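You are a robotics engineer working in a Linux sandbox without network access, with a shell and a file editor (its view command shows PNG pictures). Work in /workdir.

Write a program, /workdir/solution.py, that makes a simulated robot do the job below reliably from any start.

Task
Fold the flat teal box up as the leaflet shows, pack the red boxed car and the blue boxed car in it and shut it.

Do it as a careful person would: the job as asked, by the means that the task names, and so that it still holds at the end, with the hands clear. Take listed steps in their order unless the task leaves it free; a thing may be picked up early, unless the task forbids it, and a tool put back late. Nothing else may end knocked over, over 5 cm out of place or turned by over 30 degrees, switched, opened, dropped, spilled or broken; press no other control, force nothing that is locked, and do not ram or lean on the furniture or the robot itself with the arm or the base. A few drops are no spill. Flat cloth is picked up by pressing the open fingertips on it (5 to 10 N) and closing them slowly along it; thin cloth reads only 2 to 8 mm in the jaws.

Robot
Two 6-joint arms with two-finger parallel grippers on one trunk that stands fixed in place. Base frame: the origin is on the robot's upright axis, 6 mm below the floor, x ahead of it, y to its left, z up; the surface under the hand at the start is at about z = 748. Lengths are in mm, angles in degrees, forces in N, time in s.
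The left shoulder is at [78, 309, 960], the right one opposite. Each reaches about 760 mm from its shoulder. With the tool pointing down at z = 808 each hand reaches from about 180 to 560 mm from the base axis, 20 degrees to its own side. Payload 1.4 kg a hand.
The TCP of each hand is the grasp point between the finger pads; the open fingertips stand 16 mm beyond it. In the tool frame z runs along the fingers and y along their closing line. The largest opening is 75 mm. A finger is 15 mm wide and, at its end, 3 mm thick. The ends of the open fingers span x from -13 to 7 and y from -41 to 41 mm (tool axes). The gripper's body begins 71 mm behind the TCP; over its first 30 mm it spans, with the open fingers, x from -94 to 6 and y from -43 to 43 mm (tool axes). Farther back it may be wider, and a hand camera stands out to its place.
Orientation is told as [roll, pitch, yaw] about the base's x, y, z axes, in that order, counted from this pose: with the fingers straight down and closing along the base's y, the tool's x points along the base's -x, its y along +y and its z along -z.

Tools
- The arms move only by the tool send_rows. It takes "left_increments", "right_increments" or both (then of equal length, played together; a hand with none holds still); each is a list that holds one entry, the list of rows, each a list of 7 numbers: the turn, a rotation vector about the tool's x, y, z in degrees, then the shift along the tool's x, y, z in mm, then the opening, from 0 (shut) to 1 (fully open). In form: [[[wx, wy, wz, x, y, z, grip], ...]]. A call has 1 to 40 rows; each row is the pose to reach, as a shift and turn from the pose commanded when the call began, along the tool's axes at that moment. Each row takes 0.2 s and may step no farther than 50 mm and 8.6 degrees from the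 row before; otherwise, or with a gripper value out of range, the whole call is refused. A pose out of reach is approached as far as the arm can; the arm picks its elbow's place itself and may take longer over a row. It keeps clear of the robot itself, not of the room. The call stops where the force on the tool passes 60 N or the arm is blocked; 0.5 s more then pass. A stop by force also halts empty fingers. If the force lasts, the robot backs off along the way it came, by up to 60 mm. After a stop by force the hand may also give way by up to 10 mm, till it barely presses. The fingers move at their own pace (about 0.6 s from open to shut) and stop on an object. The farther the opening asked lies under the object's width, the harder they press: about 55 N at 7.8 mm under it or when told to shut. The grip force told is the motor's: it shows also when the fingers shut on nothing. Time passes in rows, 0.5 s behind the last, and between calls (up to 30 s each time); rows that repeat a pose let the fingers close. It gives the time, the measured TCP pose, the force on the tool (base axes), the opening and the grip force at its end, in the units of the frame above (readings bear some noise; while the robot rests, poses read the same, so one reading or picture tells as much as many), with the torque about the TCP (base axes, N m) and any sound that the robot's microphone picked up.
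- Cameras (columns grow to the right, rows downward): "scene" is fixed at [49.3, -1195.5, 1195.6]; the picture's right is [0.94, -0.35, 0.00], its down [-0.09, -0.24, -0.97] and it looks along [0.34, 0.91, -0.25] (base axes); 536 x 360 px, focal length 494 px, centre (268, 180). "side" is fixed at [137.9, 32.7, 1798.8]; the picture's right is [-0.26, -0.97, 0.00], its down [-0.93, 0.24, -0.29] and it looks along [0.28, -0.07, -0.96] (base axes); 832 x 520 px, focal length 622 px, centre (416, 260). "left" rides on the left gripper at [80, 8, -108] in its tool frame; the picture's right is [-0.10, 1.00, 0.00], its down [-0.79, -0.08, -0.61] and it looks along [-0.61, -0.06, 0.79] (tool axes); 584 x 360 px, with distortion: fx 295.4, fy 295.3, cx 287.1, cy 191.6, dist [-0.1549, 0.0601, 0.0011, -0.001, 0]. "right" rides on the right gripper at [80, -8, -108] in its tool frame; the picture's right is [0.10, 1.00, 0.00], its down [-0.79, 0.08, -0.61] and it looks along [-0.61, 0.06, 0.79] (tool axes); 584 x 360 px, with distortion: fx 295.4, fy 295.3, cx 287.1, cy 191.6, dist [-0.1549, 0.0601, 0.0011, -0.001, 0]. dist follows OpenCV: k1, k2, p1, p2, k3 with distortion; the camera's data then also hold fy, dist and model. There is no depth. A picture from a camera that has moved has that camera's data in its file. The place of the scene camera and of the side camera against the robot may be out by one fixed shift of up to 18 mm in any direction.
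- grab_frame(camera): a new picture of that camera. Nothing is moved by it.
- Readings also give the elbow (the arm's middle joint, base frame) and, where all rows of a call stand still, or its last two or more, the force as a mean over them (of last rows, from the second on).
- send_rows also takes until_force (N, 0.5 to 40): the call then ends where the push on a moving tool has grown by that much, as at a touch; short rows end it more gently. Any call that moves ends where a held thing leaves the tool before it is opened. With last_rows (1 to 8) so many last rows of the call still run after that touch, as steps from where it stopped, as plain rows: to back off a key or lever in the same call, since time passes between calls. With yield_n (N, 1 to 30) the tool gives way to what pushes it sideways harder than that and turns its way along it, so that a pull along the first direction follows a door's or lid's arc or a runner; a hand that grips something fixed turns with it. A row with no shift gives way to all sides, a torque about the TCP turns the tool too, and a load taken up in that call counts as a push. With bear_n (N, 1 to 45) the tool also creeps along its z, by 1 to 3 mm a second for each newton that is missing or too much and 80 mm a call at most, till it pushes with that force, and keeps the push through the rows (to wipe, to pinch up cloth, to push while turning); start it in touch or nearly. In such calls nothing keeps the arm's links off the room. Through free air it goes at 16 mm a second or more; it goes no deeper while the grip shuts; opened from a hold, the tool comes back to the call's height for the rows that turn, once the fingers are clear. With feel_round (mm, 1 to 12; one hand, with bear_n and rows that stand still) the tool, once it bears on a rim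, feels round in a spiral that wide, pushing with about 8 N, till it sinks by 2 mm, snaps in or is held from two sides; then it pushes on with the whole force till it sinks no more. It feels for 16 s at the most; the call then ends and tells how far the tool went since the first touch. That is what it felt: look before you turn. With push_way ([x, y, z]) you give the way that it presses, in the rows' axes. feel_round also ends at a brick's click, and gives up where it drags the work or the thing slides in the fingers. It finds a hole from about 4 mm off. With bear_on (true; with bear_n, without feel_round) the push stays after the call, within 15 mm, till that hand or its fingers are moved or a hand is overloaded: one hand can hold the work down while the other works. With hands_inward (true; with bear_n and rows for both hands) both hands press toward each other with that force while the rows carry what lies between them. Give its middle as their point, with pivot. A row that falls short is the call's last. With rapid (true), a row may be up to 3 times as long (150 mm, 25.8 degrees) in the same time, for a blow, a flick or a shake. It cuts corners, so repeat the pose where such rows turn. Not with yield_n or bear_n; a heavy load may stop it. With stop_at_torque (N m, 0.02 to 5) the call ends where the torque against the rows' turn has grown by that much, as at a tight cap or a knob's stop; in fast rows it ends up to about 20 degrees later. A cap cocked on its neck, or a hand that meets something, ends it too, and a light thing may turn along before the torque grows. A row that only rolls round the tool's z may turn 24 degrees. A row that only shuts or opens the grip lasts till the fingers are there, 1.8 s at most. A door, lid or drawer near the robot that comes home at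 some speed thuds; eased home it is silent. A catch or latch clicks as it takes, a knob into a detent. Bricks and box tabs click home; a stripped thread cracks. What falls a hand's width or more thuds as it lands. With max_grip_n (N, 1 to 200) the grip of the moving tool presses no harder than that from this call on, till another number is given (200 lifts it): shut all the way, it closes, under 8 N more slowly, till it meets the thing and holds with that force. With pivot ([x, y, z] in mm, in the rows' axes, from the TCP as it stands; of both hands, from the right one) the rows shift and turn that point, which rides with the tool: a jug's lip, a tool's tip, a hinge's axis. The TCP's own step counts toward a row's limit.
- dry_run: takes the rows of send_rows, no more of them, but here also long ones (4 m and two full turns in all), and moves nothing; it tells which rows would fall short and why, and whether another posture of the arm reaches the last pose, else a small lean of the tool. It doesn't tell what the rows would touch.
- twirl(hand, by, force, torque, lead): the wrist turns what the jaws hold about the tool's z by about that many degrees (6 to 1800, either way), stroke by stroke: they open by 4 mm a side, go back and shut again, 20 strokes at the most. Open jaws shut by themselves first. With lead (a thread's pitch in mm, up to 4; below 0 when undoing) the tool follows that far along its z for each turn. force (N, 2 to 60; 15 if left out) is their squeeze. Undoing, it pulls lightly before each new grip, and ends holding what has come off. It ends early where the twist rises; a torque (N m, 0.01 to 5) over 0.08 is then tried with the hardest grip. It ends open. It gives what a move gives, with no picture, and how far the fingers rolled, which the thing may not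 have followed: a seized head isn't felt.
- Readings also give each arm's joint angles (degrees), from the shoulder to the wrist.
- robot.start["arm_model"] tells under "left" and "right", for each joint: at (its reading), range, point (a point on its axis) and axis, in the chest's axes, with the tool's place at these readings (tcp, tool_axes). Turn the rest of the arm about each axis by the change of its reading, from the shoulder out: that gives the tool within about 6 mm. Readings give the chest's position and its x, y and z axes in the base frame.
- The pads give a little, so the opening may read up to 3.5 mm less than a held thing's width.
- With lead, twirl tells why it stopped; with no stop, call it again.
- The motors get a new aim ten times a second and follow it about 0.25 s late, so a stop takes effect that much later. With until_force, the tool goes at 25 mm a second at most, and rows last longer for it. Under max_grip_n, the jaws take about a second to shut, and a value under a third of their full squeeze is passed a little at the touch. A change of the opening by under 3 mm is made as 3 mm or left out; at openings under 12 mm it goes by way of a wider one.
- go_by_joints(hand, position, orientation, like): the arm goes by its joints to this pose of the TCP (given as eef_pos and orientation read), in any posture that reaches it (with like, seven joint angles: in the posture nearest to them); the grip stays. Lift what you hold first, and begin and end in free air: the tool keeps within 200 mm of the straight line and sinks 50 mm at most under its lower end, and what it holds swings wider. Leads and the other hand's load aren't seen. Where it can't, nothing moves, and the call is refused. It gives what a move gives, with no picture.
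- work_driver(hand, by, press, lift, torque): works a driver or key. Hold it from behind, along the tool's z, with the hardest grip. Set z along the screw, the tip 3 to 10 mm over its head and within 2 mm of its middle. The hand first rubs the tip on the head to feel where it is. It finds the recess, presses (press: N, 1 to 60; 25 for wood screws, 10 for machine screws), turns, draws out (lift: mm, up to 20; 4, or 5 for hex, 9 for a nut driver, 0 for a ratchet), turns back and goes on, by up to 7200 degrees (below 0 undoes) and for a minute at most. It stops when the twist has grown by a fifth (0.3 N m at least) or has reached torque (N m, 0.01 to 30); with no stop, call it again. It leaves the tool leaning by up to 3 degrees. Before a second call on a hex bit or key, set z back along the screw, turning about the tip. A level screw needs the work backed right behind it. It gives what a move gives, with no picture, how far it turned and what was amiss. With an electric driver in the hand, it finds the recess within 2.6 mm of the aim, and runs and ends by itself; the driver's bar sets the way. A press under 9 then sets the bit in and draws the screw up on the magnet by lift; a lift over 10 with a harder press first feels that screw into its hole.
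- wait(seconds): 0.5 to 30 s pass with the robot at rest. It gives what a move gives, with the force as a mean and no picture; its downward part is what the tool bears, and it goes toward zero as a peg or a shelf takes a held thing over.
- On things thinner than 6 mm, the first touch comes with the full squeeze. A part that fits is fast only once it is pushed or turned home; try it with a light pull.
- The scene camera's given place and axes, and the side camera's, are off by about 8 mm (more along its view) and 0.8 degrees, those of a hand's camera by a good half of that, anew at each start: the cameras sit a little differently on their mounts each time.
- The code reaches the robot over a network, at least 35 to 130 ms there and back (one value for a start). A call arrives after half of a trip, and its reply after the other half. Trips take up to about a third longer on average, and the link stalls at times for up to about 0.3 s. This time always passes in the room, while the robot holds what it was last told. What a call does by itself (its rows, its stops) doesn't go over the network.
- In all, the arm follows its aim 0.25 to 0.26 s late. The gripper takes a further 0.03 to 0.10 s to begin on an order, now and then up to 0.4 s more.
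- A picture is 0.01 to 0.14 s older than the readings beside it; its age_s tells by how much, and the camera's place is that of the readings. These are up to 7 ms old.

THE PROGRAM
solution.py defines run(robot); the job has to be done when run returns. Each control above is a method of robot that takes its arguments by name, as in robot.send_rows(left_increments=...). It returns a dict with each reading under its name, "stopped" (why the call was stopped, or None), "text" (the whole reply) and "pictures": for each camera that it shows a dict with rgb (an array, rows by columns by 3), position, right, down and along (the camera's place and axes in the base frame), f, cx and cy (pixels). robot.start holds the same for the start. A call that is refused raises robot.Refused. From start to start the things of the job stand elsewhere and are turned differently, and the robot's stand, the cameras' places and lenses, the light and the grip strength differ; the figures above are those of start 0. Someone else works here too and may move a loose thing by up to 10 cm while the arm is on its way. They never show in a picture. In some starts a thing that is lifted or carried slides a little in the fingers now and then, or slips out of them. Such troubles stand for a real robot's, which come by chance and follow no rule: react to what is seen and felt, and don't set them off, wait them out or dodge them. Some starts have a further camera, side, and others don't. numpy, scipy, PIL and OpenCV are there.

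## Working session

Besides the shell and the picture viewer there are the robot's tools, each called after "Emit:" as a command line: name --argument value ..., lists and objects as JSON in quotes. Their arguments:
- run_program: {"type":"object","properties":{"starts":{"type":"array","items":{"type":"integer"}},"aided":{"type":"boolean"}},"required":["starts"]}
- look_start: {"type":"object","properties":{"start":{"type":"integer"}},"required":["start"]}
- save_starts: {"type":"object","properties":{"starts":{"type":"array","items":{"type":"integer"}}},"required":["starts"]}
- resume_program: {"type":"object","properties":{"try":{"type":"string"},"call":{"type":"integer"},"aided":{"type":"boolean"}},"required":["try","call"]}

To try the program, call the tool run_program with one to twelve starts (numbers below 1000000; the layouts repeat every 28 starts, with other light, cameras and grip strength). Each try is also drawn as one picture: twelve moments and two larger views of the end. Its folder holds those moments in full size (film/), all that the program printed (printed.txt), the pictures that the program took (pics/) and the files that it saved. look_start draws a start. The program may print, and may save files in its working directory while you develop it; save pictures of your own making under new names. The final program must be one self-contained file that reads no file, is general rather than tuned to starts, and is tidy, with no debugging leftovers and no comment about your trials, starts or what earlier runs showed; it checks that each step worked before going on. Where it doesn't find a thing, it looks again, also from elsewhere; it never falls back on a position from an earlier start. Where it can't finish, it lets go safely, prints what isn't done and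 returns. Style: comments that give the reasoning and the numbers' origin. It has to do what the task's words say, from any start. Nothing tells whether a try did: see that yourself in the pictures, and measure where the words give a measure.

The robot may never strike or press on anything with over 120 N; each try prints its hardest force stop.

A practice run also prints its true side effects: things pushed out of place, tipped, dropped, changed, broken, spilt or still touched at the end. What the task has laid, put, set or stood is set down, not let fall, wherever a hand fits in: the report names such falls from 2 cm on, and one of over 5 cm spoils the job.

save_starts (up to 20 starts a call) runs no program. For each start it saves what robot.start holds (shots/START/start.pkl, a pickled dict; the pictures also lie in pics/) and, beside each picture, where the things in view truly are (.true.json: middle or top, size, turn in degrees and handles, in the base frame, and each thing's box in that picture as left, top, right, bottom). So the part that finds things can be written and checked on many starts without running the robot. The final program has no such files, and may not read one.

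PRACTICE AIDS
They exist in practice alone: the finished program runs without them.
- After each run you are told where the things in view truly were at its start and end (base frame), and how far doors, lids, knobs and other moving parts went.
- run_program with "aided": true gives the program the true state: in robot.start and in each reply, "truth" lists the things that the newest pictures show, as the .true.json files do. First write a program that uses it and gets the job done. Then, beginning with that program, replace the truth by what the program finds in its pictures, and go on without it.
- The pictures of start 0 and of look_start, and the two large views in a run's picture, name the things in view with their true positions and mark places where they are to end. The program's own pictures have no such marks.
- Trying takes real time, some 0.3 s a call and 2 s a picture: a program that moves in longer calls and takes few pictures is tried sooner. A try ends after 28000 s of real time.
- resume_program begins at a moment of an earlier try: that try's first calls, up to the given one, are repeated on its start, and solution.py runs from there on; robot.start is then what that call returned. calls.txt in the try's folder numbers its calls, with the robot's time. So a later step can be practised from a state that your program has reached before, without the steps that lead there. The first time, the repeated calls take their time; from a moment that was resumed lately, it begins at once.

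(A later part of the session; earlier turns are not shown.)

```bash
cd /workdir && cat st3.py st4.py st5.py st6.py
```

```text
from st2 import *
def wallpose(sv,ph,u,beta,a=14):
    w='LS' if sv>0 else 'RS'; Rp,tp=frames({w:ph})[w]
    return Rp@A(u,sv*(76.5+a),1.5)+tp, rv([-sv*(90-ph),0,0])@rv([0,beta,0])@tool(-Z,-U)
def pinch(b,h,sv,u,beta,N=50):
    p,R=wallpose(sv,b.ang['LS' if sv>0 else 'RS'],u,beta); up=-R[:,2]
    b.move(**{h:b.at(h,p+up*70,R,g=1)},hold=2); b.learn(h,.7); relook(b,h,True)
    b.move(**{h:[b.at(h,p+up*45,R,g=.4),b.at(h,p,R,g=.4)]},step=12,kw=dict(max_grip_n=200)); b.jaws(h,0,N); b.move(**{h:b.at(h,p,R)},hold=2); T(b,'pinched',h)
    return p,R
def overbend(b,sv,peak=150):
    h,o=hand(sv),hand(-sv); n=sv*V; c=A(0,76.5*sv,1.5); r=34
    def fr(a): return n*cs(a)+Z*sn(a),Z*cs(a)-n*sn(a)
    def tip(a): e,m=fr(a); return c+r*e-3*m
    def R(a): return lean(n,np.interp(a,[30,120,170],[45,28,15]),-U)
    F=lambda a:fr(a)[1]*np.interp(a,[65,133,140,150,160],[0,4.5,9,15,18])
    b.move(**{h:b.at(h,tip(45)+Z*65,R(45),g=1),o:b.at(o,-n*100+Z*90,lean(-n,22,-U),g=1)},hold=2); b.learn(h,.7); relook(b,h); b.jaws(h,0)
    hold(b,o,(0,-25*sv),lean(-n,22,-U))
    b.move(**{h:[b.at(h,tip(a),R(a),F=F(a)) for a in range(45,peak+1,5)]},step=12,hold=2); T(b,'peak',h)
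    b.move(**{h:[b.at(h,tip(a),R(a),F=F(a)*.5) for a in range(peak,59,-8)]+[b.at(h,tip(60)+Z*65,R(60))]},step=12,hold=1); T(b,'free'); unhold(b); sync(b)
def roll(b,v0=25):
    h='left'; R=lambda l:rv([0,-l,0])@lean(V,np.interp(l,[20,36],[15,8]),-V); side=1 if R(0)[0,1]>0 else -1
    def P(t,l,w=0,F=(0,0,0),g=None): return b.at(h,t,R(l),(0,side*(w/2+1)*(w>0),16),w/75 if g is None else g,F)
    def C(a,l,r=32): return touch('IW',dict(zip(CH,a)),(-118.8-r,v0),R(l))
    def face(a,r=32):
        Rp,tp=frames(dict(zip(CH,a)))['IW']; return Rp@A(-118.8-r,v0,-1.2)+tp,Rp[:,2]
    b.move(left=P((-178,v0,65),25,g=1),hold=2); b.learn(h,.7); relook(b,h,True); b.jaws(h,0)
    p,Rw=wallpose(-1,80,35,10); b.move(right=b.at('right',p,Rw),rstep=4); Q=lambda a,F=0:b.at('right',A(69,0,0)+rv([0,a,0])@(p-A(69,0,0)),rv([0,a,0])@Rw,F=-F*Z)
    b.move(right=Q(15),step=6,rstep=3,hold=1); T(b,'tipped','right')
    b.move(left=[P((-168,v0,35),30),P((-160,v0,18),36),P((-139,v0,16),36)],step=10,hold=1); T(b,'under',h)
    b.move(right=Q(0,2),step=4,rstep=2,hold=1); T(b,'down','right')
    for a,l in (((25,3,2),36),((45,3,2),34),((70,3,2),28)):
        t,n=face(a,25); b.move(left=P(t,l,F=n*2),step=6,hold=1)
    b.move(right=b.at('right',*wallpose(-1,94,35,10),F=-5*Z),rstep=3,hold=1); T(b,'upright'); need(b,FW=(50,90)); b.save('f1')
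def roll2(b,v0=25):
    h='left'; R=lambda l:rv([0,-l,0])@lean(V,np.interp(l,[20,36],[15,8]),-V); side=1 if R(0)[0,1]>0 else -1
    def P(t,l,w=0,F=(0,0,0),g=None): return b.at(h,t,R(l),(0,side*(w/2+1)*(w>0),16),w/75 if g is None else g,F)
    def C(a,l,r=32): return touch('IW',dict(zip(CH,a)),(-118.8-r,v0),R(l))
    def face(a,r=32):
        Rp,tp=frames(dict(zip(CH,a)))['IW']; return Rp@A(-118.8-r,v0,-1.2)+tp,Rp[:,2]
    f=np.zeros(3)
    def go(t,l,w,F,tag):
        b.move(left=P(t,l,w,F+f),step=5,hold=1); pt=(0,side*(b.L.w/2+1)*(w>0),16); T(b,f'{tag} {t} {f}',h,pt)
        f[:]=f*.8+.25*(t-b.rel(h,pt)); f[:]*=min(1,8/np.linalg.norm(f))
    for a,l,F in (((90,8,6),20,3),((90,30,12),18,5),((90,55,12),10,6),((90,80,12),0,6)):
        t,n=C(a,l,18); go(t,l,0,n*F,a)
    f[:]=0; go(A(-55,v0,48),0,0,-Z*7,'near'); go(A(-55,v0,47),0,0,-Z*18,'press'); f[:]=0
    a=(90,84,12); t,n=face(a); go(t,-2,0,n*4,'out'); b.move(left=[P(t,-2,w,n*4+f) for w in range(8,57,8)],hold=1); go(t,15,56,n*4,'opened')
    for a,l in (((90,88,22),15),((90,88,37),12),((90,88,52),8),((90,85,70),3),((90,72,95),0)):
        t,n=face(a); w=(t[0]+70.5)/cs(l)-1; go(t,l,w,n*4+U*3,a)
    b.move(left=P(A(-59.5,v0,15),0,10,f,g=0),step=4,hold=5,kw=dict(max_grip_n=30)); T(b,'shut',h,(0,side*(b.L.w/2+1),16)); b.save('f2')
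    b.move(left=P(A(-55,v0,15),0,20),hold=3); T(b,'eased',h)
def need(b,**k):
    if type(b.r).__name__=='R': return
    sync(b)
    for n,(lo,hi) in k.items():
        if not lo<=b.ang.get(n,0)<=hi: raise RuntimeError(f'{n} {b.ang}')
def ear2(b,sv,su,peak=140):
    h,o=hand(sv),hand(-sv); w='LS' if sv>0 else 'RS'; nm=w[0]+('FE' if su<0 else 'BE'); n=sv*V; ph=b.ang[w]
    R=lambda a:lean(az(135),np.interp(a,[0,40,110],[18,22,8]),az(np.interp(a,[40,130],[265,215]))); pt=lambda a:(su*(65.6+45),sv*(76.5+np.interp(a,[50,100],[15,22])))
    def P(a,f=0,off=0):
        p,m=touch(nm,{w:ph,nm:a},pt(a),R(a)); return p-m*off,m*f
    a0=b.ang.get(nm,0); p0=P(a0,off=8)[0]; up=-R(a0)[:,2]
    b.move(**{h:b.at(h,p0+up*70,R(a0),g=1)},hold=2); b.learn(h,.7); relook(b,h,True); b.jaws(h,0)
    b.move(**{h:b.at(h,p0,R(a0))},step=12)
    for a1 in (15,50,90,peak):
        b.move(**{h:[b.at(h,P(a)[0],R(a),F=P(a,.6+max(a,0)/120)[1]) for a in np.linspace(a0,a1,int((a1-a0)/8)+2)[1:]]},hold=1); a0=a1
        T(b,f'ear {a1} {P(a1)[0]} {b.force(h)}',h)
    F=settle(b,h,P(peak)[0],R(peak),P(peak,1.8)[1],cap=4); T(b,f'ear {F}',h); s=.58*(peak-14)
    b.move(**{h:[b.at(h,P(a)[0],R(a)) for a in np.linspace(peak,s-18,10)[1:]]},hold=1)
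    b.move(**{h:b.at(h,P(s-18)[0]+Z*60,R(s-18))},step=15); T(b,'free'); need(b,**{nm:(55,100)})
from st3 import *
def overbend2(b,sv):
    h,o=hand(sv),hand(-sv); n=sv*V; c=A(0,76.5*sv,1.5); r=34
    def fr(a): return n*cs(a)+Z*sn(a),Z*cs(a)-n*sn(a)
    def tip(a): e,m=fr(a); return c+r*e-3*m
    def R(a): return lean(n,np.interp(a,[30,120,170],[45,28,15]),-U)
    F=lambda a:fr(a)[1]*np.interp(a,[65,133,140,150,160],[0,4.5,9,15,16])
    b.move(**{h:b.at(h,tip(45)+Z*65,R(45),g=1),o:b.at(o,-n*100+Z*90,lean(-n,22,-U),g=1)},hold=2); b.learn(h,.7); relook(b,h); b.jaws(h,0)
    hold(b,o,(0,-25*sv),lean(-n,22,-U))
    b.move(**{h:[b.at(h,tip(a),R(a),F=F(a)) for a in range(45,161,5)]},step=12,hold=1)
    for f in (2,4,6,8,10,12):
        T(b,'peak',h)
        if b.rel(h)[2]<17.5: break
        b.move(**{h:b.at(h,tip(160),R(160),F=F(160)-Z*f)},hold=1)
    b.move(**{h:[b.at(h,tip(a),R(a),F=F(a)*.5) for a in range(160,59,-8)]+[b.at(h,tip(60)+Z*65,R(60))]},step=12,hold=1); T(b,'free'); unhold(b); sync(b)
def roll3(b,v0=25):
    h='left'; R=lambda l:rv([0,-l,0])@lean(V,np.interp(l,[20,36],[15,8]),-V); side=1 if R(0)[0,1]>0 else -1
    def P(t,l,w=0,F=(0,0,0),g=None): return b.at(h,t,R(l),(0,side*(w/2+1)*(w>0),16),w/75 if g is None else g,F)
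    def C(a,l,r=32): return touch('IW',dict(zip(CH,a)),(-118.8-r,v0),R(l))
    def face(a,r=32):
        Rp,tp=frames(dict(zip(CH,a)))['IW']; return Rp@A(-118.8-r,v0,-1.2)+tp,Rp[:,2]
    S=lambda t:T(b,t,h,(0,side*(b.L.w/2+1)*(b.L.w>1),16))
    for a,l in (((90,8,6),20),((90,25,15),18),((90,45,20),10),((90,72,18),0)):
        t,n=C(a,l); b.move(left=P(t,l,F=n*3.5),step=6,hold=1); S(a)
    t,n=face(a); b.move(left=P(t,-2,F=n*4)); b.move(left=[P(t,-2,w,n*4) for w in range(8,57,8)],hold=1); b.move(left=P(t,15,56,n*4),rstep=4,hold=1); S('opened'); b.save('f1b')
    for a,l in (((90,82,25),15),((90,82,42),12),((90,82,61),8),((90,80,78),3),((90,72,98),0)):
        t,n=face(a); w=(t[0]+70.5)/cs(l)-1; b.move(left=P(t,l,w,n*4+U*2-Z*3),step=5,hold=1); S(a)
    def Q(z,g,F=0,l=0): return b.at(h,(-65,v0,z),R(l),TIP,g,-F*Z)
    b.move(left=Q(15,0,5),hold=5,kw=dict(max_grip_n=20)); S('shut'); b.save('f2')
    for F in (12,20,28):
        b.move(left=Q(12,0,F),step=3,hold=1); S(f'push {F}')
    b.move(left=Q(b.rel(h)[2],0,0),hold=1); b.move(left=Q(b.rel(h)[2],.3,0),hold=3); S('rel'); b.save('f3')
from st4 import *
def crease(b,h,nm,c,n,L,cam,peak,want,N=8,Fd=26,dwell=0):
    H=b.H[h]; c=A(*c,0); R0_=tool(-Z,cam); ax=np.cross(n,Z); side=-np.sign(R0_[:,1]@n); a0=-2.7; d=33
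    def P(al,w,z=3,F=0,g=None): return b.at(h,c-n*d+Z*z,rotv(ax,al)@R0_,(0,side*(w/2+1),16),(w if g is None else max(g,0))/75,(0,0,-F))
    S=lambda t:T(b,t,h,(0,side*H.w/2,16))
    for i in range(5):
        b.move(**{h:[P(a0,75,70)]},hold=2,kw=dict(max_grip_n=200)); b.learn(h,.7); relook(b,h,i==0); phi0=b.ang.get(nm,0)
        if type(b.r).__name__=='R': phi0=[0,22,55,90][i]
        if phi0>want: return
        d=min(L+7,68-L*cs(phi0)); hh=L*sn(phi0); amax=22 if phi0<12 else 31 if phi0<45 else 26
        def geo(al):
            dl=np.degrees(np.arcsin(min(.97,(hh+d*sn(al-a0))/L))); return d*cs(al)+L*cs(dl)+1.5*sn(dl),dl
        w0=geo(a0)[0]; wo=min(75,w0+12)
        b.move(**{h:[P(a0,wo,16)]},step=15); b.move(**{h:[P(a0,wo),P(a0,wo,3,Fd)]},step=6,kw=dict(max_grip_n=N))
        b.move(**{h:[P(a0,w,3,Fd) for w in np.linspace(wo,w0,4)[1:]]+[P(a0,w0,3,Fd,w0-10)]},hold=2)
        b.move(**{h:[P(a,geo(a)[0]-3,3,Fd,geo(a)[0]-12) for a in np.linspace(a0,amax,int((amax-a0)/3)+1)[1:]]},hold=1); S('top')
        w1=H.w
        if geo(amax)[1]>55:
            we=d*sn(180-peak)/sn(180-peak+amax)
            b.move(**{h:[P(amax,w,3,Fd,w-4) for w in np.linspace(w1,28,int(abs(w1-28)/4)+2)[1:]]},hold=1)
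            b.move(**{h:[P(amax,w,3,Fd,w-5) for w in np.linspace(28,we,int(abs(28-we)/4)+2)[1:]]},hold=2,kw=dict(max_grip_n=18)); S('over'); w1=H.w
            if dwell: b.r.wait(seconds=dwell); b.n+=1
        w2=min(75,max(58,w1+12))
        b.move(**{h:[P(amax,w,3,Fd*f) for w,f in zip(np.linspace(w1,w2,9)[1:],np.linspace(1,0,8))]+[P(amax-8,w2,25)]},step=15,kw=dict(max_grip_n=200)); S('open')
FWP=A(-65.5,25,20),lean(V,15,-V)
def pinchfront(b):
    h='left'; p,R=FWP
    b.move(left=b.at(h,p-R[:,2]*70,R,g=1),hold=2,kw=dict(max_grip_n=200)); b.learn(h,.7); relook(b,h)
    b.move(left=[b.at(h,p-R[:,2]*40,R,g=.45),b.at(h,p,R,g=.45)],step=12); b.jaws(h,0,45); b.move(left=b.at(h,p,R),hold=2); T(b,'pinched',h)
def dropfront(b):
    h='left'; p,R=FWP; b.jaws(h,.4); b.move(left=[b.at(h,p-R[:,2]*60,R,g=.4)])
def backear(b,h,sv,cam,peak=140,l=5):
    w='LS' if sv>0 else 'RS'; nm=w[0]+'BE'; ph=b.ang[w]
    m=lambda a:A(-sn(a),-sv*cs(a),0); R=lambda a:lean(-m(a),l,az(np.interp(a,[0,140],cam))); pt=(65.6+40,sv*(76.5+20))
    def P(a,f=0,off=0):
        p,m=touch(nm,{w:ph,nm:a},pt,R(a)); return p-m*off,m*f
    a0=b.ang.get(nm,0); p0=P(a0,off=8)[0]
    b.move(**{h:b.at(h,p0+Z*60,R(a0),g=1)},hold=2); b.learn(h,.7); relook(b,h); b.jaws(h,0)
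    b.move(**{h:b.at(h,p0,R(a0))},step=12)
    for a1 in (90,peak):
        b.move(**{h:[b.at(h,P(a)[0],R(a),F=P(a,.6+max(a,0)/200)[1]) for a in np.linspace(a0,a1,int(abs(a1-a0)/8)+2)[1:]]},hold=1); a0=a1
        T(b,f'ear {a1} {P(a1)[0]}',h)
    b.r.wait(seconds=25); b.n+=1; s=.58*(peak-14)+10
    b.move(**{h:[b.at(h,P(a)[0],R(a)) for a in np.linspace(peak,s-18,10)[1:]]},hold=1)
    b.move(**{h:b.at(h,P(s-18)[0]+Z*60,R(s-18))},step=15); T(b,'free'); need(b,**{nm:(55,100)})
def lidup(b,v0=0):
    h='right'; p,Rw=FWP; c=A(-70.5,0,0); Q=lambda a,F=0:b.at('left',c+rv([0,-a,0])@(p-c),rv([0,-a,0])@Rw,F=-F*Z)
    R=lambda l:lean(U,l,-V)
    def face(bw,ld,s):
        Rp,tp=frames({'BW':bw,'LID':ld})['LID']; return Rp@A(112.1+s,v0,-2.2)+tp,Rp[:,2]
    b.move(right=b.at(h,(262,v0,75),R(20),g=1),hold=2); b.learn(h,.7); relook(b,h); b.jaws(h,0)
    b.move(left=Q(14),rstep=3,hold=1); T(b,'tipped','left')
    b.move(right=[b.at(h,(255,v0,25),R(36)),b.at(h,(215,v0,15),R(42))],step=10,hold=1); T(b,'under',h)
    b.move(left=Q(0,6),rstep=3,hold=1); T(b,'down',h)
    for bw,l,s in ((25,42,105),(45,42,95),(70,32,85),(92,20,75)):
        t,n=face(bw,8,s); b.move(right=b.at(h,t,R(l),F=n),step=10,hold=1); T(b,f'{bw} {t}',h); need(b,BW=(bw-25,99))
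    b.save('up')
def lidface(bw,ld,s,v0=0):
    Rp,tp=frames({'BW':bw,'LID':ld})['LID']; return Rp@A(112.1+s,v0,-2.2)+tp,Rp[:,2]
def lidpose(b,bw,ld,s,l,f=1):
    t,n=lidface(bw,ld,s); return b.at('right',t,lean(U,l,-V),F=n*f)
def packcar(b,h,c,yaw,v):
    H=b.H[h]; best=None; c2=A(-1,v,0)
    for k in (0,180):
        for k2 in (0,180):
            R1,R2=tool(-Z,az(yaw+k)),tool(-Z,az(k2)); S=[H.solve(*b.at(h,(*p[:2],60),R)[:2],A(0,30,90,50,90,0)) for p,R in((c,R1),(c2,R2))]; m=min(s[2] if s[1]<1 else -99 for s in S)-abs(S[0][0][5]-S[1][0][5])/10-200*(abs((yaw+k-k2+180)%360-180)>90)-abs(S[0][0][5]-H.q[5])/3
            if best is None or m>best[0]: best=(m,R1,R2)
    _,R1,R2=best; P=lambda p,z,R,g:b.at(h,(*p[:2],z),R,g=g)
    b.move(**{h:P(c,80,R1,1)},hold=2,kw=dict(max_grip_n=200)); b.learn(h,.7); b.move(**{h:P(c,8,R1,1)},step=15); b.move(**{h:P(c,8,R1,0)},hold=6,kw=dict(max_grip_n=9)); w=H.w
    b.move(**{h:[P(c,70,R1,0),*([P(c,175,R1,0),P(c2,175,R2,0)] if v<0 else []),P(c2,70,R2,0)]},step=15,hold=1); b.learn(h,.7); b.move(**{h:P(c2,9,R2,0)},step=8,hold=1); T(b,'set',h); b.jaws(h,(w+10)/75); b.move(**{h:P(c2,80,R2,(w+10)/75)},step=15)
def resync(b,h):
    H=b.H[h]; H.bias=np.zeros(6); H.W=np.zeros(6)
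    if type(b.r).__name__=='R': H.qc=H.q; return
    p,R=H.raw; q=H.q.copy(); t0=b.last['t']
    b.last=b.r.go_by_joints(hand=h,position=[float(x) for x in p],orientation=[float(x) for x in torpy(R)],like=list(b.last[h+'_joint angles'])); b.n+=1
    for G in b.H.values(): G.read(b.last)
    H.cmd=(p,R); H.qc=q; H.aim=H.pose(q); print('resync',h,b.last['t']-t0,H.qc-H.q,b.last['stopped'])
def shut(b):
    h='right'; Rs=lean(az(135),24,-V); bw=b.ang['BW']
    b.move(left=b.at('left',(-100,10,80),Rs,g=1),right=[b.at(h,(280,-30,170),lean(U,15,-V),g=1)],hold=2); b.learn('left',.7); b.learn(h,.7); relook(b,'left'); relook(b,h); b.jaws('left',0); b.jaws(h,0)
    b.move(left=[b.at('left',(-85,10,25),Rs),b.at('left',(-73,10,25),Rs)],step=10)
    b.move(right=[lidpose(b,bw-6,0,150,30,0),lidpose(b,bw-5,0,115,40,0)],step=15)
    for a,ld,s,l in ((65,0,112,34),(91,10,105,20),(91,30,98,20),(91,50,92,20),(91,65,90,20),(91,75,88,20),(91,83,88,20),(91,92,88,20)):
        b.move(right=lidpose(b,a,ld,s,l,1.3),step=8,hold=1); T(b,f'{a} {ld} {lidface(a,ld,s)[0]}',h)
    b.move(right=lidpose(b,91,92,88,20,8),hold=1); T(b,'pressed',h); b.save('shut')
    b.move(right=[lidpose(b,91,92,88,20,0),lidpose(b,91,40,88,20,0)],step=8); T(b,'off'); b.move(left=b.at('left',(-100,10,80),Rs))
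    b.r.wait(seconds=10); b.ang={}; sync(b); print(b.ang)
from st5 import *
def backear2(b,sv,peak=168,l=22):
    h='right'; w='LS' if sv>0 else 'RS'; nm=w[0]+'BE'; ph=b.ang[w]
    R=lambda a:lean(az(np.interp(a,[0,160],[-5,-25] if sv>0 else [-25,15])),l,az(np.interp(a,[0,160],(200,185) if sv>0 else (175,200)))); pt=(65.6+38,sv*(76.5+20))
    def P(a,f=0,off=0):
        p,m=touch(nm,{w:ph,nm:a},pt,R(a)); return p-m*off,m*f
    a0=b.ang.get(nm,0); p0=P(a0,off=8)[0]
    b.move(**{h:b.at(h,p0+Z*50,R(a0),g=1)},hold=2); b.learn(h,.7); relook(b,h); b.jaws(h,0)
    b.move(**{h:b.at(h,p0,R(a0))},step=12)
    for a1 in (90,peak):
        b.move(**{h:[b.at(h,P(a)[0],R(a),F=P(a,.6+max(a,0)/170)[1]) for a in np.linspace(a0,a1,int(abs(a1-a0)/8)+2)[1:]]},hold=1); a0=a1
        T(b,f'ear {a1} {P(a1)[0]}',h)
    b.r.wait(seconds=8); b.n+=1; s=.58*(peak-14)+5
    b.move(**{h:[b.at(h,P(a)[0],R(a)) for a in np.linspace(peak,s-22,10)[1:]]},hold=1)
    b.move(**{h:b.at(h,P(s-22)[0]+Z*60,R(s-22))},step=15); T(b,'free'); need(b,**{nm:(82,110)})
def crease2(b,h,nm,c,n,L,cam,peak,want,N=8,Fd=26,dwell=0):
    H=b.H[h]; c=A(*c,0); R0_=tool(-Z,cam); ax=np.cross(n,Z); side=-np.sign(R0_[:,1]@n); a0=-3.7; d=33
    def P(al,w,z=3,F=0,g=None): return b.at(h,c-n*d+Z*z,rotv(ax,al)@R0_,(0,side*(w/2+1),16),(w if g is None else max(g,0))/75,(0,0,-F))
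    S=lambda t:T(b,t,h,(0,side*H.w/2,16))
    for i in range(5):
        b.move(**{h:[P(a0,75,70)]},hold=2,kw=dict(max_grip_n=200)); b.learn(h,.7); relook(b,h,i==0); phi0=b.ang.get(nm,0)
        if type(b.r).__name__=='R': phi0=[0,22,55,90][i]
        if phi0>want: return
        d=min(L+7,68-L*cs(phi0)); hh=L*sn(phi0); amax=22 if phi0<12 else 31 if phi0<45 else 26
        def geo(al):
            dl=np.degrees(np.arcsin(min(.97,(hh+d*sn(al+2.7))/L))); return d*cs(al)+L*cs(dl)+1.5*sn(dl),dl
        w0=geo(a0)[0]; wo=min(75,w0+12)
        b.move(**{h:[P(a0,wo,16)]},step=15,hold=1); b.learn(h,.7); b.move(**{h:[P(a0,wo),P(a0,wo,3,Fd)]},step=6,kw=dict(max_grip_n=N))
        b.move(**{h:[P(a0,w,3,Fd) for w in np.linspace(wo,w0,4)[1:]]+[P(a0,w0,3,Fd,w0-10)]},hold=2)
        b.move(**{h:[P(a,geo(a)[0]-3,3,Fd,geo(a)[0]-12) for a in np.linspace(a0,amax,int((amax-a0)/3)+1)[1:]]},hold=1); S('top')
        w1=H.w
        if geo(amax)[1]>55:
            we=d*sn(180-peak)/sn(180-peak+amax) if peak>150 else d*cs(amax)+L*cs(peak-amax)+1.5
            if we<28: b.move(**{h:[P(amax,w,3,Fd,w-4) for w in np.linspace(w1,28,int(abs(w1-28)/4)+2)[1:]]},hold=1); w1=28
            if we<w1: b.move(**{h:[P(amax,w,3,Fd,w-5) for w in np.linspace(w1,we,int(abs(w1-we)/4)+2)[1:]]},hold=2,kw=dict(max_grip_n=18)); S('over'); w1=H.w
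            if dwell: b.r.wait(seconds=dwell); b.n+=1
        w2=min(75,max(58,w1+12))
        b.move(**{h:[P(amax,w,3,Fd*f) for w,f in zip(np.linspace(w1,w2,9)[1:],np.linspace(1,0,8))]+[P(amax-8,w2,25)]},step=15,kw=dict(max_grip_n=200)); S('open')
def shut2(b):
    h="right"; Rs=lean(az(130),22,-V); bw=b.ang['BW']; f0=b.ang['FL']; w=56
    side=1 if lean(U,20,-V)[0,1]<0 else -1; pt=(0,side*(w/2+1),16); rear=(0,-side*w/2,16)
    def LP(bw,ld,s,l,f=0,Fx=0):
        t,n=lidface(bw,ld,s); return b.at(h,t,lean(U,l,-V),pt,w/75,n*f*110/s-U*Fx)
    def flap(ld,ph,r=19):
        Rp,tp=frames({'BW':90,'LID':ld,'FL':ph})['FL']; return Rp@A(240.5+r,0,-2.2)+tp
    def FP(ld,ph,F): return b.at('left',flap(ld,ph),Rs,F=F*A(sn(ld),0,-cs(ld)))
    b.move(left=b.at('left',(-100,0,80),Rs,g=1),right=[b.at(h,(280,-30,170),lean(U,15,-V),g=1)],hold=2); b.learn('left',.7); b.learn(h,.7); relook(b,'left'); relook(b,h); b.jaws('left',0)
    b.move(left=[b.at('left',(-85,0,25),Rs),b.at('left',(-73,0,25),Rs)],step=10)
    b.move(right=[LP(bw-6,0,150,30),LP(bw-5,0,115,40)],step=15)
    for a,ld,s,l in ((65,0,112,34),(91,8,100,25),(91,20,70,28),(91,38,52,30),(91,55,50,32),(90,68,50,32)):
        b.move(right=LP(a,ld,s,l,1.1),step=8,hold=1); T(b,f'{a} {ld} {lidface(a,ld,s)[0]}',h,pt)
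    b.move(left=[b.at('left',(-100,0,40),Rs),b.at('left',(-100,0,105),Rs),FP(68,f0-25,0)],step=15,hold=1); b.learn('left',.7); b.save('half')
    S=lambda t:(T(b,t,'left'),print('   rear',b.rel(h,rear)))
    F=5
    for ld,ph,k in((68,f0,0),(68,f0+15,1),(68,108,1),(68,108,1),(73,106,1),(79,103,1)):
        b.move(left=FP(ld,ph,F*k),right=LP(90,ld,50,32,1.1-.6*k,F*k*.9),step=4,hold=2); S(f'{ld} {ph:.0f} {F:.1f} {flap(ld,ph)}')
        if ph>100: F=np.clip(F+.2*((b.rel(h,rear)[0]-70.7)-(b.rel('left')[0]-flap(ld,ph)[0])),2,10)
    b.move(left=b.at('left',flap(79,103)-8*U,Rs),right=LP(90,81,50,32,1.6),step=4,hold=1); S('eased'); b.move(left=b.at('left',(-100,0,70),Rs))
    for f in (2,4,6): b.move(right=LP(90,91,48,28,f),step=4,hold=1); T(b,'pressed',h,pt)
    b.save('shut')
    b.move(right=[LP(90,91,46,28),LP(90,40,46,28),b.at(h,(120,0,150),lean(U,20,-V),g=1)],step=8); T(b,'off')
    for i in range(2): b.r.wait(seconds=20); b.ang={}; sync(b); print(b.ang)
def crease3(b,h,nm,c,n,L,cam,peak,want,N=13,Fd=28,dwell=0):
    H=b.H[h]; c=A(*c,0); R0_=tool(-Z,cam); ax=np.cross(n,Z); side=-np.sign(R0_[:,1]@n); a0=-3.7; d=33
    def P(al,w,z=3,F=0,g=None): return b.at(h,c-n*d+Z*z,rotv(ax,al)@R0_,(0,side*(w/2+1),16),(w if g is None else max(g,0))/75,(0,0,-F))
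    S=lambda t:T(b,t,h,(0,side*H.w/2,16))
    for i in range(4):
        b.move(**{h:[P(a0,75,70)]},hold=2,kw=dict(max_grip_n=200)); b.learn(h,.7); relook(b,h,i==0); phi0=b.ang.get(nm,0)
        if type(b.r).__name__=='R': phi0=[0,45,90][i]
        if phi0>want: return
        d=min(L+7,69-L*cs(phi0)); hh=L*sn(phi0); amax=np.interp(phi0,[25,45],[29 if nm=="RW" else 38,26])
        def geo(al):
            dl=np.degrees(np.arcsin(min(.97,(hh+d*sn(al+2.7))/L))); return d*cs(al)+L*cs(dl)+1.5*sn(dl),dl
        w0=geo(a0)[0]; wo=min(75,w0+12)
        b.move(**{h:[P(a0,wo,16)]},step=15,hold=1); b.learn(h,.7); b.move(**{h:[P(a0,wo),P(a0,wo,3,4),P(a0,w0-2,3,4),P(a0,w0-2,3,5),P(a0+1,w0,3,Fd,w0-2),P(a0+1,w0,3,Fd,w0-12)]},step=6,kw=dict(max_grip_n=N)); S('shut')
        b.move(**{h:[P(a,geo(a)[0]-2,3,Fd,geo(a)[0]-12) for a in np.linspace(a0+1,amax,int((amax-a0)/3)+1)[1:]]},hold=1); S('top')
        w1=H.w
        if geo(amax)[1]>65:
            we=d*sn(180-peak)/sn(180-peak+amax) if peak>150 else d*cs(amax)+L*cs(peak-amax)+1.5
            if we<28: b.move(**{h:[P(amax,w,3,Fd,w-4) for w in np.linspace(w1,28,int(abs(w1-28)/4)+2)[1:]]},hold=1); w1=28
            if we<w1: b.move(**{h:[P(amax,w,3,Fd,w-5) for w in np.linspace(w1,we,int(abs(w1-we)/4)+2)[1:]]},hold=2,kw=dict(max_grip_n=18)); S('over'); w1=H.w
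            if dwell: b.r.wait(seconds=dwell); b.n+=1
        w2=min(75,max(58,w1+18))
        b.move(**{h:[P(amax,w,3,Fd*f) for w,f in zip(np.linspace(w1,w2,9)[1:],np.linspace(1,0,8))]+[P(amax-12,w2,25)]},step=15,kw=dict(max_grip_n=200)); S('open')
    raise RuntimeError(nm)
def shut3(b):
    h="right"; Rs=lean(az(130),22,-V); bw=b.ang['BW']; f0=b.ang['FL']; w=72
    side=1 if lean(U,20,-V)[0,1]<0 else -1; pt=lambda:(0,side*(b.R.w/2+1),16); rear=lambda:(0,-side*b.R.w/2,16)
    def LP(bw,ld,s,l,f=0,F=0):
        t,n=lidface(bw,ld,s); return b.at(h,t,lean(U,l,-V),(0,side*(w/2+1),16),w/75,n*f*110/s+F)
    def flap(ld,ph,r=19):
        Rp,tp=frames({'BW':90,'LID':ld,'FL':ph})['FL']; return Rp@A(240.5+r,0,-2.2)+tp
    def FP(ld,ph,F,Fz=0): return b.at('left',flap(ld,ph),Rs,F=F*A(sn(ld),0,-cs(ld))-Z*Fz)
    b.move(left=b.at('left',(-100,0,80),Rs,g=1),right=[b.at(h,(280,-30,170),lean(U,15,-V),g=1)],hold=2); b.learn('left',.7); b.learn(h,.7); relook(b,'left'); relook(b,h); b.jaws('left',0)
    b.move(left=[b.at('left',(-85,0,25),Rs),b.at('left',(-73,0,25),Rs)],step=10)
    b.move(right=[LP(bw-6,0,150,30),LP(bw-5,0,115,40)],step=15)
    for a,ld,s,l,F in ((65,0,112,34,0),(91,8,105,25,0),(91,10,52,28,3)):
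        b.move(right=LP(a,ld,s,l,1.1,-Z*F),step=8,hold=1); T(b,f'{a} {ld} {lidface(a,ld,s)[0]}',h,pt())
    for F in (4.5,6,7.5,9):
        s=np.linalg.norm((b.rel(h,pt())-A(69,0,44.4))[::2]); print('s',s)
        if s<57: break
        b.move(right=LP(91,10,52,28,1.1,-Z*F),hold=1)
    b.move(right=[LP(91,ld,s,33,1.1) for ld in range(20,69,6)],step=8,hold=1); t,n=lidface(90,68,s); T(b,f'arc {t}',h,pt())
    f=settle(b,h,t,lean(U,33,-V),n*2.2,pt=pt(),g=w/75,tol=1.5,cap=6)-n*2.2; T(b,f'arc {f}',h,pt()); du=b.rel('left')[0]+73; print('du',du,b.rel(h,rear()))
    for k in b.box: o,B=b.box[k]; b.box[k]=(o+B[:,0]*du,B)
    w=(71.5-t[0])/cs(33)-1; b.move(right=LP(90,68,s,33,1.1,f),left=[b.at('left',(-100,0,40),Rs),b.at('left',(-100,0,105),Rs),FP(68,f0-25,0)],step=15,hold=1); b.learn('left',.7); b.save('half')
    S=lambda t:(T(b,t,'left'),print('   rear',b.rel(h,rear()),b.rel(h,pt())))
    F=4
    for ld,ph,k in((68,f0,0),(68,f0+15,.8),(68,108,1),(68,108,1),(73,106,1),(79,103,1)):
        b.move(left=FP(ld,ph,F*k,(ld-68)/8),right=LP(90,ld,s,33,1.1-.5*k,f-U*F*k*.6),step=4,hold=2); S(f'{ld} {ph:.0f} {F:.1f} {flap(ld,ph)}')
        if ph>100: F=np.clip(F+.2*((b.rel(h,rear())[0]-70.7)-(b.rel('left')[0]-flap(ld,ph)[0])),2,10)
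    b.move(left=b.at('left',flap(79,103)-8*U,Rs),right=LP(90,81,s,33,1.8,f),step=4,hold=1); S('eased'); b.move(left=b.at('left',(-100,0,70),Rs))
    w=70
    for k in (2,4,6): b.move(right=LP(90,91,s,25,k),step=4,hold=1); T(b,'pressed',h,pt())
    b.save('shut')
    b.move(right=[LP(90,91,s,25),LP(90,40,s,25),b.at(h,(120,0,150),lean(U,20,-V),g=1)],step=8); T(b,'off')
    for i in range(2): b.r.wait(seconds=20); b.ang={}; sync(b); print(b.ang)
```

```bash
cd /workdir && cat dry.py geo.py srch.py lib0.py tips.py; ls runs; ls runs/052_start6 runs/053_start27
```

```text
# offline run of solution.py on a perfect arm: reach, shelf, table and hand-hand clearance
import sys,os; sys.path.insert(0,'/workdir'); os.makedirs('/tmp/dry',exist_ok=True); os.chdir('/tmp/dry')
import core,geo,numpy as np,builtins,traceback
from core import *
from scipy.spatial import cKDTree
rep={}; ext={}
def play(s,P,**kw):
    ln=tuple(f.lineno for f in traceback.extract_stack() if f.filename.endswith(('solution.py','steps.py','st2.py','st3.py','st5.py','st6.py')))
    N=len(next(iter(P.values())))
    for k in range(N):
        for h,path in P.items():
            H=s.H[h]; p,R,g,W=path[k]; q,e,m=H.solve(p,R,H.qc); q0=q; q=q+np.degrees(H.K.jac(q).T@W/1000/KJ); m=np.minimum(q-H.K.rng[:,0],H.K.rng[:,1]-q).min()
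            H.qc=H.q=q0; H.qf=q; H.aim=(p,R); H.grip=g; H.W=W; H.w=75*g
            if k%2 and k<N-1: continue
            C={n:geo.arm(n,G.q+G.dq(G.q),G.w) for n,G in s.H.items()}; me=np.concatenate(C[h]); ot=np.concatenate(C['left' if h=='right' else 'right'])
            z=s.box[h][0][2]; d=min(geo.slab(me+[0,0,dz]) for dz in(731-z,750-z)); hh=cKDTree(ot).query(me)[0].min(); tb=C[h][1][:,2].min()-z
            if any(G.W.any() for G in s.H.values()):
                C2=[np.concatenate(geo.arm(n,getattr(G,'qf',G.qc),G.w)) for n,G in s.H.items()]; hh=min(hh,cKDTree(C2[0]).query(C2[1])[0].min()+5)
            rm=geo.room(me,z)
            bad=min((m if e<1 else -99)-5,d-12,hh-25,tb-12,rm-8)
            if bad<0 and bad<rep.get(ln,(0,))[0]: rep[ln]=(bad,f'{ln} {h} k{k}/{N} tip{s.rel(h).round()} q{q.round()} e{e:.0f} m{m:.0f} shelf{d:.0f} hands{hh:.0f} table{tb:.0f} room{rm:.0f}\n')
Rig.play=play; Rig.look=lambda s,h,wide=False:s.box[h]; Rig.grab=lambda s,c:setattr(s,'tr',s.last); Rig.save=lambda s,n:0; Rig.learn=lambda s,h,k=1:0
import steps; steps.sync=lambda b:0
class R:
    dry=True
    start={'truth':[{'name':'flat teal box','centre':[0,0,0],'yaw':0,'tilt':0}],'text':''}
    def wait(s,**k): return s.start
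builtins.print=lambda *a,**k:0
import solution
try: solution.run(R())
finally: sys.stdout.write(''.join(v[1] for v in rep.values())+f'dry done\n')
from core import *
from scipy.spatial import cKDTree
ST=pickle.load(open('/workdir/shots/6/start.pkl','rb')); KK={h:Kin(ST,h) for h in('left','right')}
def tool(z,x):
    z=np.array(z,float); z/=np.linalg.norm(z); x=np.array(x,float); x-=z*(x@z); x/=np.linalg.norm(x); return np.array([x,np.cross(z,x),z]).T
def grid(*r,s=6): return np.stack(np.meshgrid(*[np.linspace(a,b,max(2,int((b-a)/s)+1)) for a,b in r]),-1).reshape(-1,3)
def cloud(h,w):
    sg=1 if h=='left' else -1; F=[]
    for z in np.arange(16,-62,-4.):
        x0=np.interp(-z,[-16,0,20,35,52],[-5,-20,-40,-55,-94]); t=np.interp(-z,[-16,0,20,40,55],[2.2,5,11,19,27])
        for x in np.linspace(x0,6,max(2,int((6-x0)/6))):
            for s in(-1,1): F+=[(x,s*(w/2+.5),z),(x,s*min(w/2+.5+t,max(45,w/2+8)),z)]
    body=grid((-94,6),(-45,45),(-85,-62),s=10)
    cyl=[(-44.5+29*np.cos(a),29*np.sin(a),z) for a in np.linspace(0,6.28,16) for z in range(-200,-84,10)]
    cam=np.r_[grid((73,103),(8*sg-12,8*sg+12),(-135,-105),s=10),np.linspace((-15,0,-150),(80,8*sg,-130),12)]
    return np.array(F),np.r_[body,cyl,cam]
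SPH=np.array([v for v in grid((-1,1),(-1,1),(-1,1),s=1) if v.any()]); SPH/=np.linalg.norm(SPH,axis=1)[:,None]
def arm(h,q,w):
    p,R,P,A=KK[h].fk(q,True); f,b=cloud(h,w)
    return f@R.T+p,np.concatenate([b@R.T+p]+[c+SPH*r for c,r in[(P[4],36),(P[4]+A[4]*32*np.sign(A[4]@(P[4]-P[3])),33),(P[3],40)]+[(P[3]+(P[2]-P[3])*t,32) for t in(.2,.4,.6,.8,1)]])
def slab(P):
    d=np.c_[P[:,0]-168,np.abs(P[:,1])-440,np.abs(P[:,2]-876)-17]; return (np.linalg.norm(np.maximum(d,0),axis=1)+np.minimum(d.max(1),0)).min()
def ik(h,p,R,q0=None):
    best=None
    for q in ([q0] if q0 is not None else [])+[np.array([np.degrees(np.arctan2(p[1]-KK[h].pt[0][1],p[0]-60)),30,90,40,90,r]) for r in(-70,70)]:
        q,e,m=KK[h].ik(p,R,q); q[5]=(q[5]+180)%360-180; m=np.minimum(q-KK[h].rng[:,0],KK[h].rng[:,1]-q).min()
        if e>1: m=-99
        if best is None or m>best[1]: best=(q,m)
        if m>0: break
    return best
def chk(h,c,yaw,tip,R,w=0,zt=738,q0=None):
    B=rv([0,0,yaw]); Rw=B@R; p=np.array([*c,zt])+B@np.array(tip,float)-Rw@TIP
    q,m=ik(h,p,Rw,q0)
    return q,m,slab(np.concatenate(arm(h,q,w)))
def room(P,z):
    """clearance to the zones where other things stand in some layout"""
    def d(*a): a=np.array(a); return (np.linalg.norm(np.maximum(a,0),axis=0)+np.minimum(a.max(0),0)).min()
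    x,y,h=P[:,0],P[:,1],P[:,2]-z
    return min(d(315-x,328-y,h-173),d(445+.6*h-x,300-abs(y),h-265),d(265-y,h-28),d(y+225,h-28),d(608+.55*h-x,h-265))
from st4 import *
import geo
from scipy.spatial import cKDTree
def ev(h,c,yaw,tip,R,w=0,other=None,zt=738):
    B=rv([0,0,yaw]); Rw=B@R; p=A(*c,zt)+B@A(*tip)-Rw@TIP; q,m=geo.ik(h,p,Rw); C=np.concatenate(geo.arm(h,q,w))
    return dict(q=q,m=m,shelf=min(geo.slab(C+[0,0,d]) for d in(-7,12)),room=geo.room(C,zt),hands=99 if other is None else other.query(C)[0].min(),C=C)
def tree(*a,**k): return cKDTree(ev(*a,**k)['C'])
def best(h,c,yaw,tip,other,dirs,leans,cams,w=0,n=5):
    out=[]
    for d in dirs:
        for l in leans:
            for cm in cams:
                e=ev(h,c,yaw,tip,lean(az(d),l,az(cm)),w,other); out.append((min(e['m']*2,e['shelf'],e['hands'],e['room']),d,l,cm,e))
    for s,d,l,cm,e in sorted(out,key=lambda x:-x[0])[:n]: print(f'dir {d} lean {l} cam {cm}: m{e["m"]:.0f} shelf{e["shelf"]:.0f} hands{e["hands"]:.0f} room{e["room"]:.0f}',e['q'].round())
if __name__=='__main__':
    t=tree('left',(388,36),-54,(-62,28,20),lean(V,15,-V),9)
    for l in (10,20,30): best('right',(388,36),-54,(-61,-60,46),t,(-120,-90,-60,-30,0),(l,),(120,150,180,210,240,270),n=3)
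import numpy as np, pickle
from scipy.spatial.transform import Rotation as Rot
R0=np.diag([-1.,1,-1])
def rpy(r,p,y): return Rot.from_euler('xyz',[r,p,y],degrees=True).as_matrix()@R0
def torpy(R): return Rot.from_matrix(R@R0).as_euler('xyz',degrees=True)
class Bot:
    def __init__(s,robot):
        s.r=robot; s.last=robot.start; s.log=[]
        s.cmd={h:s.meas(h) for h in('left','right')}
        s.grip={h:s.last[h+'_grip_width']/75 for h in('left','right')}
    def meas(s,h): return np.array(s.last[h+'_eef_pos'],float),rpy(*s.last[h+'_orientation'])
    def rows(s,h,poses):
        p0,R0_=s.cmd[h]
        return [[*map(float,Rot.from_matrix(R0_.T@R).as_rotvec(degrees=True)),*map(float,R0_.T@(p-p0)),float(g)] for p,R,g in poses]
    def move(s,step=30,rstep=7,hold=0,kw={},**t):
        n=1
        for h,(p,R,g) in t.items():
            p0,Ra=s.cmd[h]
            n=max(n,int(np.ceil(np.linalg.norm(np.array(p)-p0)/step)),int(np.ceil(np.degrees(Rot.from_matrix(Ra.T@R).magnitude())/rstep)))
        P={}
        for h,(p,R,g) in t.items():
            p0,Ra=s.cmd[h]; w=Rot.from_matrix(Ra.T@R).as_rotvec()
            P[h]=[(p0+(np.array(p)-p0)*min(1,k/n),Ra@Rot.from_rotvec(w*min(1,k/n)).as_matrix(),g) for k in range(1,n+1+hold)]
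        return s.play(P,**kw)
    def play(s,P,**kw):
        N=len(next(iter(P.values())))
        for i in range(0,N,40):
            s.last=s.r.send_rows(**{h+'_increments':[s.rows(h,q[i:i+40])] for h,q in P.items()},**kw)
            for h,q in P.items():
                p,R,g=q[i:i+40][-1]; s.cmd[h]=(p,R); s.grip[h]=g
            s.log.append({k:v for k,v in s.last.items() if k!='pictures'})
            if s.last['stopped']: print('STOP',s.last['stopped']); break
        return s.last
    def rep(s,h,tag=''):
        p,R=s.meas(h); pc,Rc=s.cmd[h]
        print(tag,h,'t',s.last['t'],'p',p,'err',np.round(p-pc,1),'rerr',np.round(Rot.from_matrix(R@Rc.T).as_rotvec(degrees=True),1),'F',s.last[h+'_ft_force'],'w',s.last[h+'_grip_width'])
def rotv(a,deg):
    a=np.array(a,float); return Rot.from_rotvec(a/np.linalg.norm(a)*np.radians(deg)).as_matrix()
class Kin:
    def __init__(s,start,h):
        m=start['arm_model'][h]; s.idx=[0,1,3,4,5,6]
        s.at=np.array(m['at'])[s.idx]; s.rng=np.array(m['range'])[s.idx]
        s.pt=np.array(m['point'])[s.idx]+start['chest position']; ax=np.array(m['axis'])[s.idx]; s.ax=ax/np.linalg.norm(ax,axis=1)[:,None]
        s.tcp=np.array(m['tcp'])+start['chest position']; s.R=Rot.from_matrix(np.array(m['tool_axes']).T).as_matrix()
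    def fk(s,q,full=False):
        R=np.eye(3);t=np.zeros(3);P=[];A=[]
        for i in range(6):
            P.append(R@s.pt[i]+t);A.append(R@s.ax[i])
            a=s.ax[i];th=np.radians(q[i]-s.at[i]);K=np.array([[0,-a[2],a[1]],[a[2],0,-a[0]],[-a[1],a[0],0]])
            Ri=np.eye(3)+np.sin(th)*K+(1-np.cos(th))*K@K
            t=R@(s.pt[i]-Ri@s.pt[i])+t;R=R@Ri
        p=R@s.tcp+t
        return (p,R@s.R,np.array(P),np.array(A)) if full else (p,R@s.R)
    def jac(s,q):
        p,R,P,A=s.fk(q,True); return np.vstack([np.cross(A,p-P).T,A.T])
    def ik(s,p,R,q=None):
        q=np.array([0,30,90,60,90,0.]) if q is None else np.array(q,float)
        for it in range(60):
            pp,RR,P,A=s.fk(q,True)
            e=np.r_[p-pp,200*Rot.from_matrix(R@RR.T).as_rotvec()]
            if np.linalg.norm(e)<0.05: break
            J=np.vstack([np.cross(A,pp-P).T,200*A.T])
            d=np.degrees(np.linalg.solve(J.T@J+25*np.eye(6),J.T@e))
            q=q+d*min(1,20/np.abs(d).max())
        return q,np.linalg.norm(e),np.minimum(q-s.rng[:,0],s.rng[:,1]-q).min()
import cv2
def project(c,P):
    P=np.asarray(P,float)-c['position']
    z=P@c['along']; x=P@c['right']/z; y=P@c['down']/z
    if 'dist' in c:
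        k1,k2,p1,p2,k3=c['dist']; r=np.minimum(x*x+y*y,3); d=1+k1*r+k2*r*r
        x,y=x*d+2*p1*x*y+p2*(r+2*x*x),y*d+p1*(r+2*y*y)+2*p2*x*y
    return np.stack([c['f']*x+c['cx'],c.get('fy',c['f'])*y+c['cy']],-1)
def rectify(c,o,ex,ey,xr,yr,k=4,grid=10):
    X,Y=np.meshgrid(np.arange(xr[0],xr[1],1/k),np.arange(yr[0],yr[1],1/k))
    uv=project(c,np.array(o)+X[...,None]*np.array(ex)+Y[...,None]*np.array(ey)).astype(np.float32)
    im=cv2.remap(np.ascontiguousarray(c['rgb'][:,:,::-1]),uv[...,0]-.5,uv[...,1]-.5,cv2.INTER_CUBIC)
    if grid:
        o2=im.copy()
        for x in range(int(np.ceil(xr[0]/grid))*grid,xr[1],grid):
            cv2.line(o2,(int((x-xr[0])*k),0),(int((x-xr[0])*k),9999),(0,255,255) if x%50 else (0,0,255),1)
            if x%20==0: cv2.putText(im,str(x),(int((x-xr[0])*k)+1,10),0,.35,(0,255,0),1);cv2.putText(o2,str(x),(int((x-xr[0])*k)+1,10),0,.35,(0,255,0),1)
        for y in range(int(np.ceil(yr[0]/grid))*grid,yr[1],grid):
            cv2.line(o2,(0,int((y-yr[0])*k)),(9999,int((y-yr[0])*k)),(0,255,255) if y%50 else (0,0,255),1)
            if y%20==0: cv2.putText(im,str(y),(0,int((y-yr[0])*k)),0,.35,(0,255,0),1);cv2.putText(o2,str(y),(0,int((y-yr[0])*k)),0,.35,(0,255,0),1)
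        im=cv2.addWeighted(im,.75,o2,.25,0)
    return im
SHORT={'left side':'LS','right side':'RS','left front ear':'LFE','right front ear':'RFE','left back ear':'LBE','right back ear':'RBE','front wall':'FW','wall top':'WT','inner wall':'IW','back wall':'BW','lid':'LID','left lid wing':'LW','right lid wing':'RW','lid flap':'FL'}
def truth(r):
    o={}
    for t in r.get('truth',[]):
        n=t['name']
        if n=='flat teal box': o['box']=[*t['centre'],t['yaw']+90,t['tilt']]
        elif n[14:] in SHORT and abs(t['now'])>0.4: o[SHORT[n[14:]]]=t['now']
    return o
def boxframe(r):
    t=[t for t in r['truth'] if t['name']=='flat teal box'][0]
    return np.array([*t['centre'][:2],t['centre'][2]-1.5]),rotv([0,0,1],t['yaw']+90)
from vis0 import *
from scipy.optimize import least_squares
np.set_printoptions(precision=2,suppress=True,linewidth=170)
def mount(h):
    s=1 if h=='left' else -1
    return Rot.from_euler('xyz',[-37.76,0,90+5.59*s],degrees=True).as_matrix(),np.array([80,8.*s,-108])
def finger_pts(s,par,w=75):
    xf,xb,t0,t1,xb1,t2,xb2,x2=par
    return np.array([(x,s*(w/2+y),z) for z,x0,x1,t in((16,xb,xf,t0),(0,xb1,xf+(x2-xf)*.5,t1),(-12,xb2,x2,t2)) for x in(x0,x1) for y in(0,t)],float)
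PAR=[4,-3,2.2,5,-20,8.5,-32,5]
def sil(c,Rm,pm,s,par):
    uv=proj(c,Rm,pm,finger_pts(s,par)); hull=cv2.convexHull(uv.astype(np.float32))[:,0].astype(float); return uv,hull
def find_tip(G,c,h,s):
    Rm,pm=mount(h); uv,hull=sil(c,Rm,pm,s,PAR); apex=uv[2:4].mean(0)
    k=4; m=np.zeros((34*k,44*k),np.uint8); o=np.floor(apex)-[22,10]
    cv2.fillConvexPoly(m,((hull-o)*k*16-8).round().astype(np.int32),1,shift=4)
    T=-cv2.resize(m.astype(np.float32),(44,34),interpolation=cv2.INTER_AREA)
    r=28; x0,y0=o.astype(int); S=cv2.matchTemplate(G[y0-r:y0+34+r,x0-r:x0+44+r],T,cv2.TM_CCOEFF_NORMED)
    S=cv2.resize(S,None,fx=8,fy=8,interpolation=cv2.INTER_CUBIC); _,v,_,l=cv2.minMaxLoc(S)
    d=(np.array(l)+.5)/8-.5-r
    return apex+d,v,hull+d
if __name__=='__main__':
  out={'left':[],'right':[]}; ims=[]
  for s in range(28):
    d=pickle.load(open(f'shots/{s}/start.pkl','rb'))
    for h in out:
        c=d['pictures'][h]; G=np.minimum(c['rgb'].max(2),130).astype(np.float32)
        t=[find_tip(G,c,h,sg) for sg in(-1,1)]
        if min(x[1] for x in t)>.75:
            Rm,pm=mount(h); P=np.array([finger_pts(sg,PAR)[2:4].mean(0) for sg in(-1,1)])
            r=least_squares(lambda x:np.r_[(proj(c,Rm@Rot.from_rotvec(x[3:],degrees=True).as_matrix(),pm+x[:3],P)-[t[0][0],t[1][0]]).ravel()/.3,x[:3]/4,x[3:]/.4],np.zeros(6))
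            out[h].append(r.x)
  for h in out: a=np.array(out[h]); print(h,len(a),a.mean(0),a.std(0))
  for s in (6,20):
    st,P=pickle.load(open(f'runs/007_start{s}/pics.pkl','rb'))
    for h in('right','left'):
        C=[c for hh,c,l,_ in P if hh==h and l[h+'_grip_width']>74]; c=C[0]
        m=np.percentile(np.array([c['rgb'] for c in C]),70,axis=0).astype(np.uint8); G=np.minimum(m.max(2),130).astype(np.float32)
        t=[find_tip(G,c,h,sg) for sg in(-1,1)]; Rm,pm=mount(h); Pp=np.array([finger_pts(sg,PAR)[2:4].mean(0) for sg in(-1,1)])
        r=least_squares(lambda x:np.r_[(proj(c,Rm@Rot.from_rotvec(x[3:],degrees=True).as_matrix(),pm+x[:3],Pp)-[t[0][0],t[1][0]]).ravel()/.3,x[:3]/4,x[3:]/.4],np.zeros(6))
        print(s,h,t[0][1],t[1][1],'in cam axes',Rm.T@r.x[:3],r.x[3:])
        for a,_,hull in t:
            x0,y0=(a-[22,10]).astype(int); im=cv2.resize(m[y0:y0+44,x0:x0+44,::-1],None,fx=8,fy=8,interpolation=cv2.INTER_CUBIC)
            cv2.polylines(im,[((hull-[x0,y0])*8).astype(np.int32)],True,(0,0,255)); ims.append(im)
  cv2.imwrite('v/a.png',np.vstack([np.hstack(ims[:4]),np.hstack(ims[4:])]))
003_start0
004_start0
005_start6
006_start6
007_start20
007_start6
008_start6
009_start6
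010_start6
011_start6
012_start6
013_start6
014_start6
015_start27
016_start6
017_start6
018_start6
019_start6
020_start6
021_start6
022_start6
023_start6
024_start6
025_start6
026_start6
027_start6
028_start6
029_start6
030_start6
031_start6
032_start6
033_start6
034_start6
035_start6
036_start6
037_start6
038_start6
039_start6
040_start6
041_start6
042_start6
043_start6
044_start6
045_start6
046_start6
047_start6
048_start6
049_start6
050_start6
051_start6
052_start6
053_start11
053_start12
053_start13
053_start14
053_start27
053_start3
runs/052_start6:
calls.txt
film
film.png
log.pkl
looks.pkl
pics
printed.txt
solution.py
state_half.pkl
state_shut.pkl

runs/053_start27:
calls.txt
film
film.png
log.pkl
looks.pkl
pics
printed.txt
solution.py
start.pkl
```

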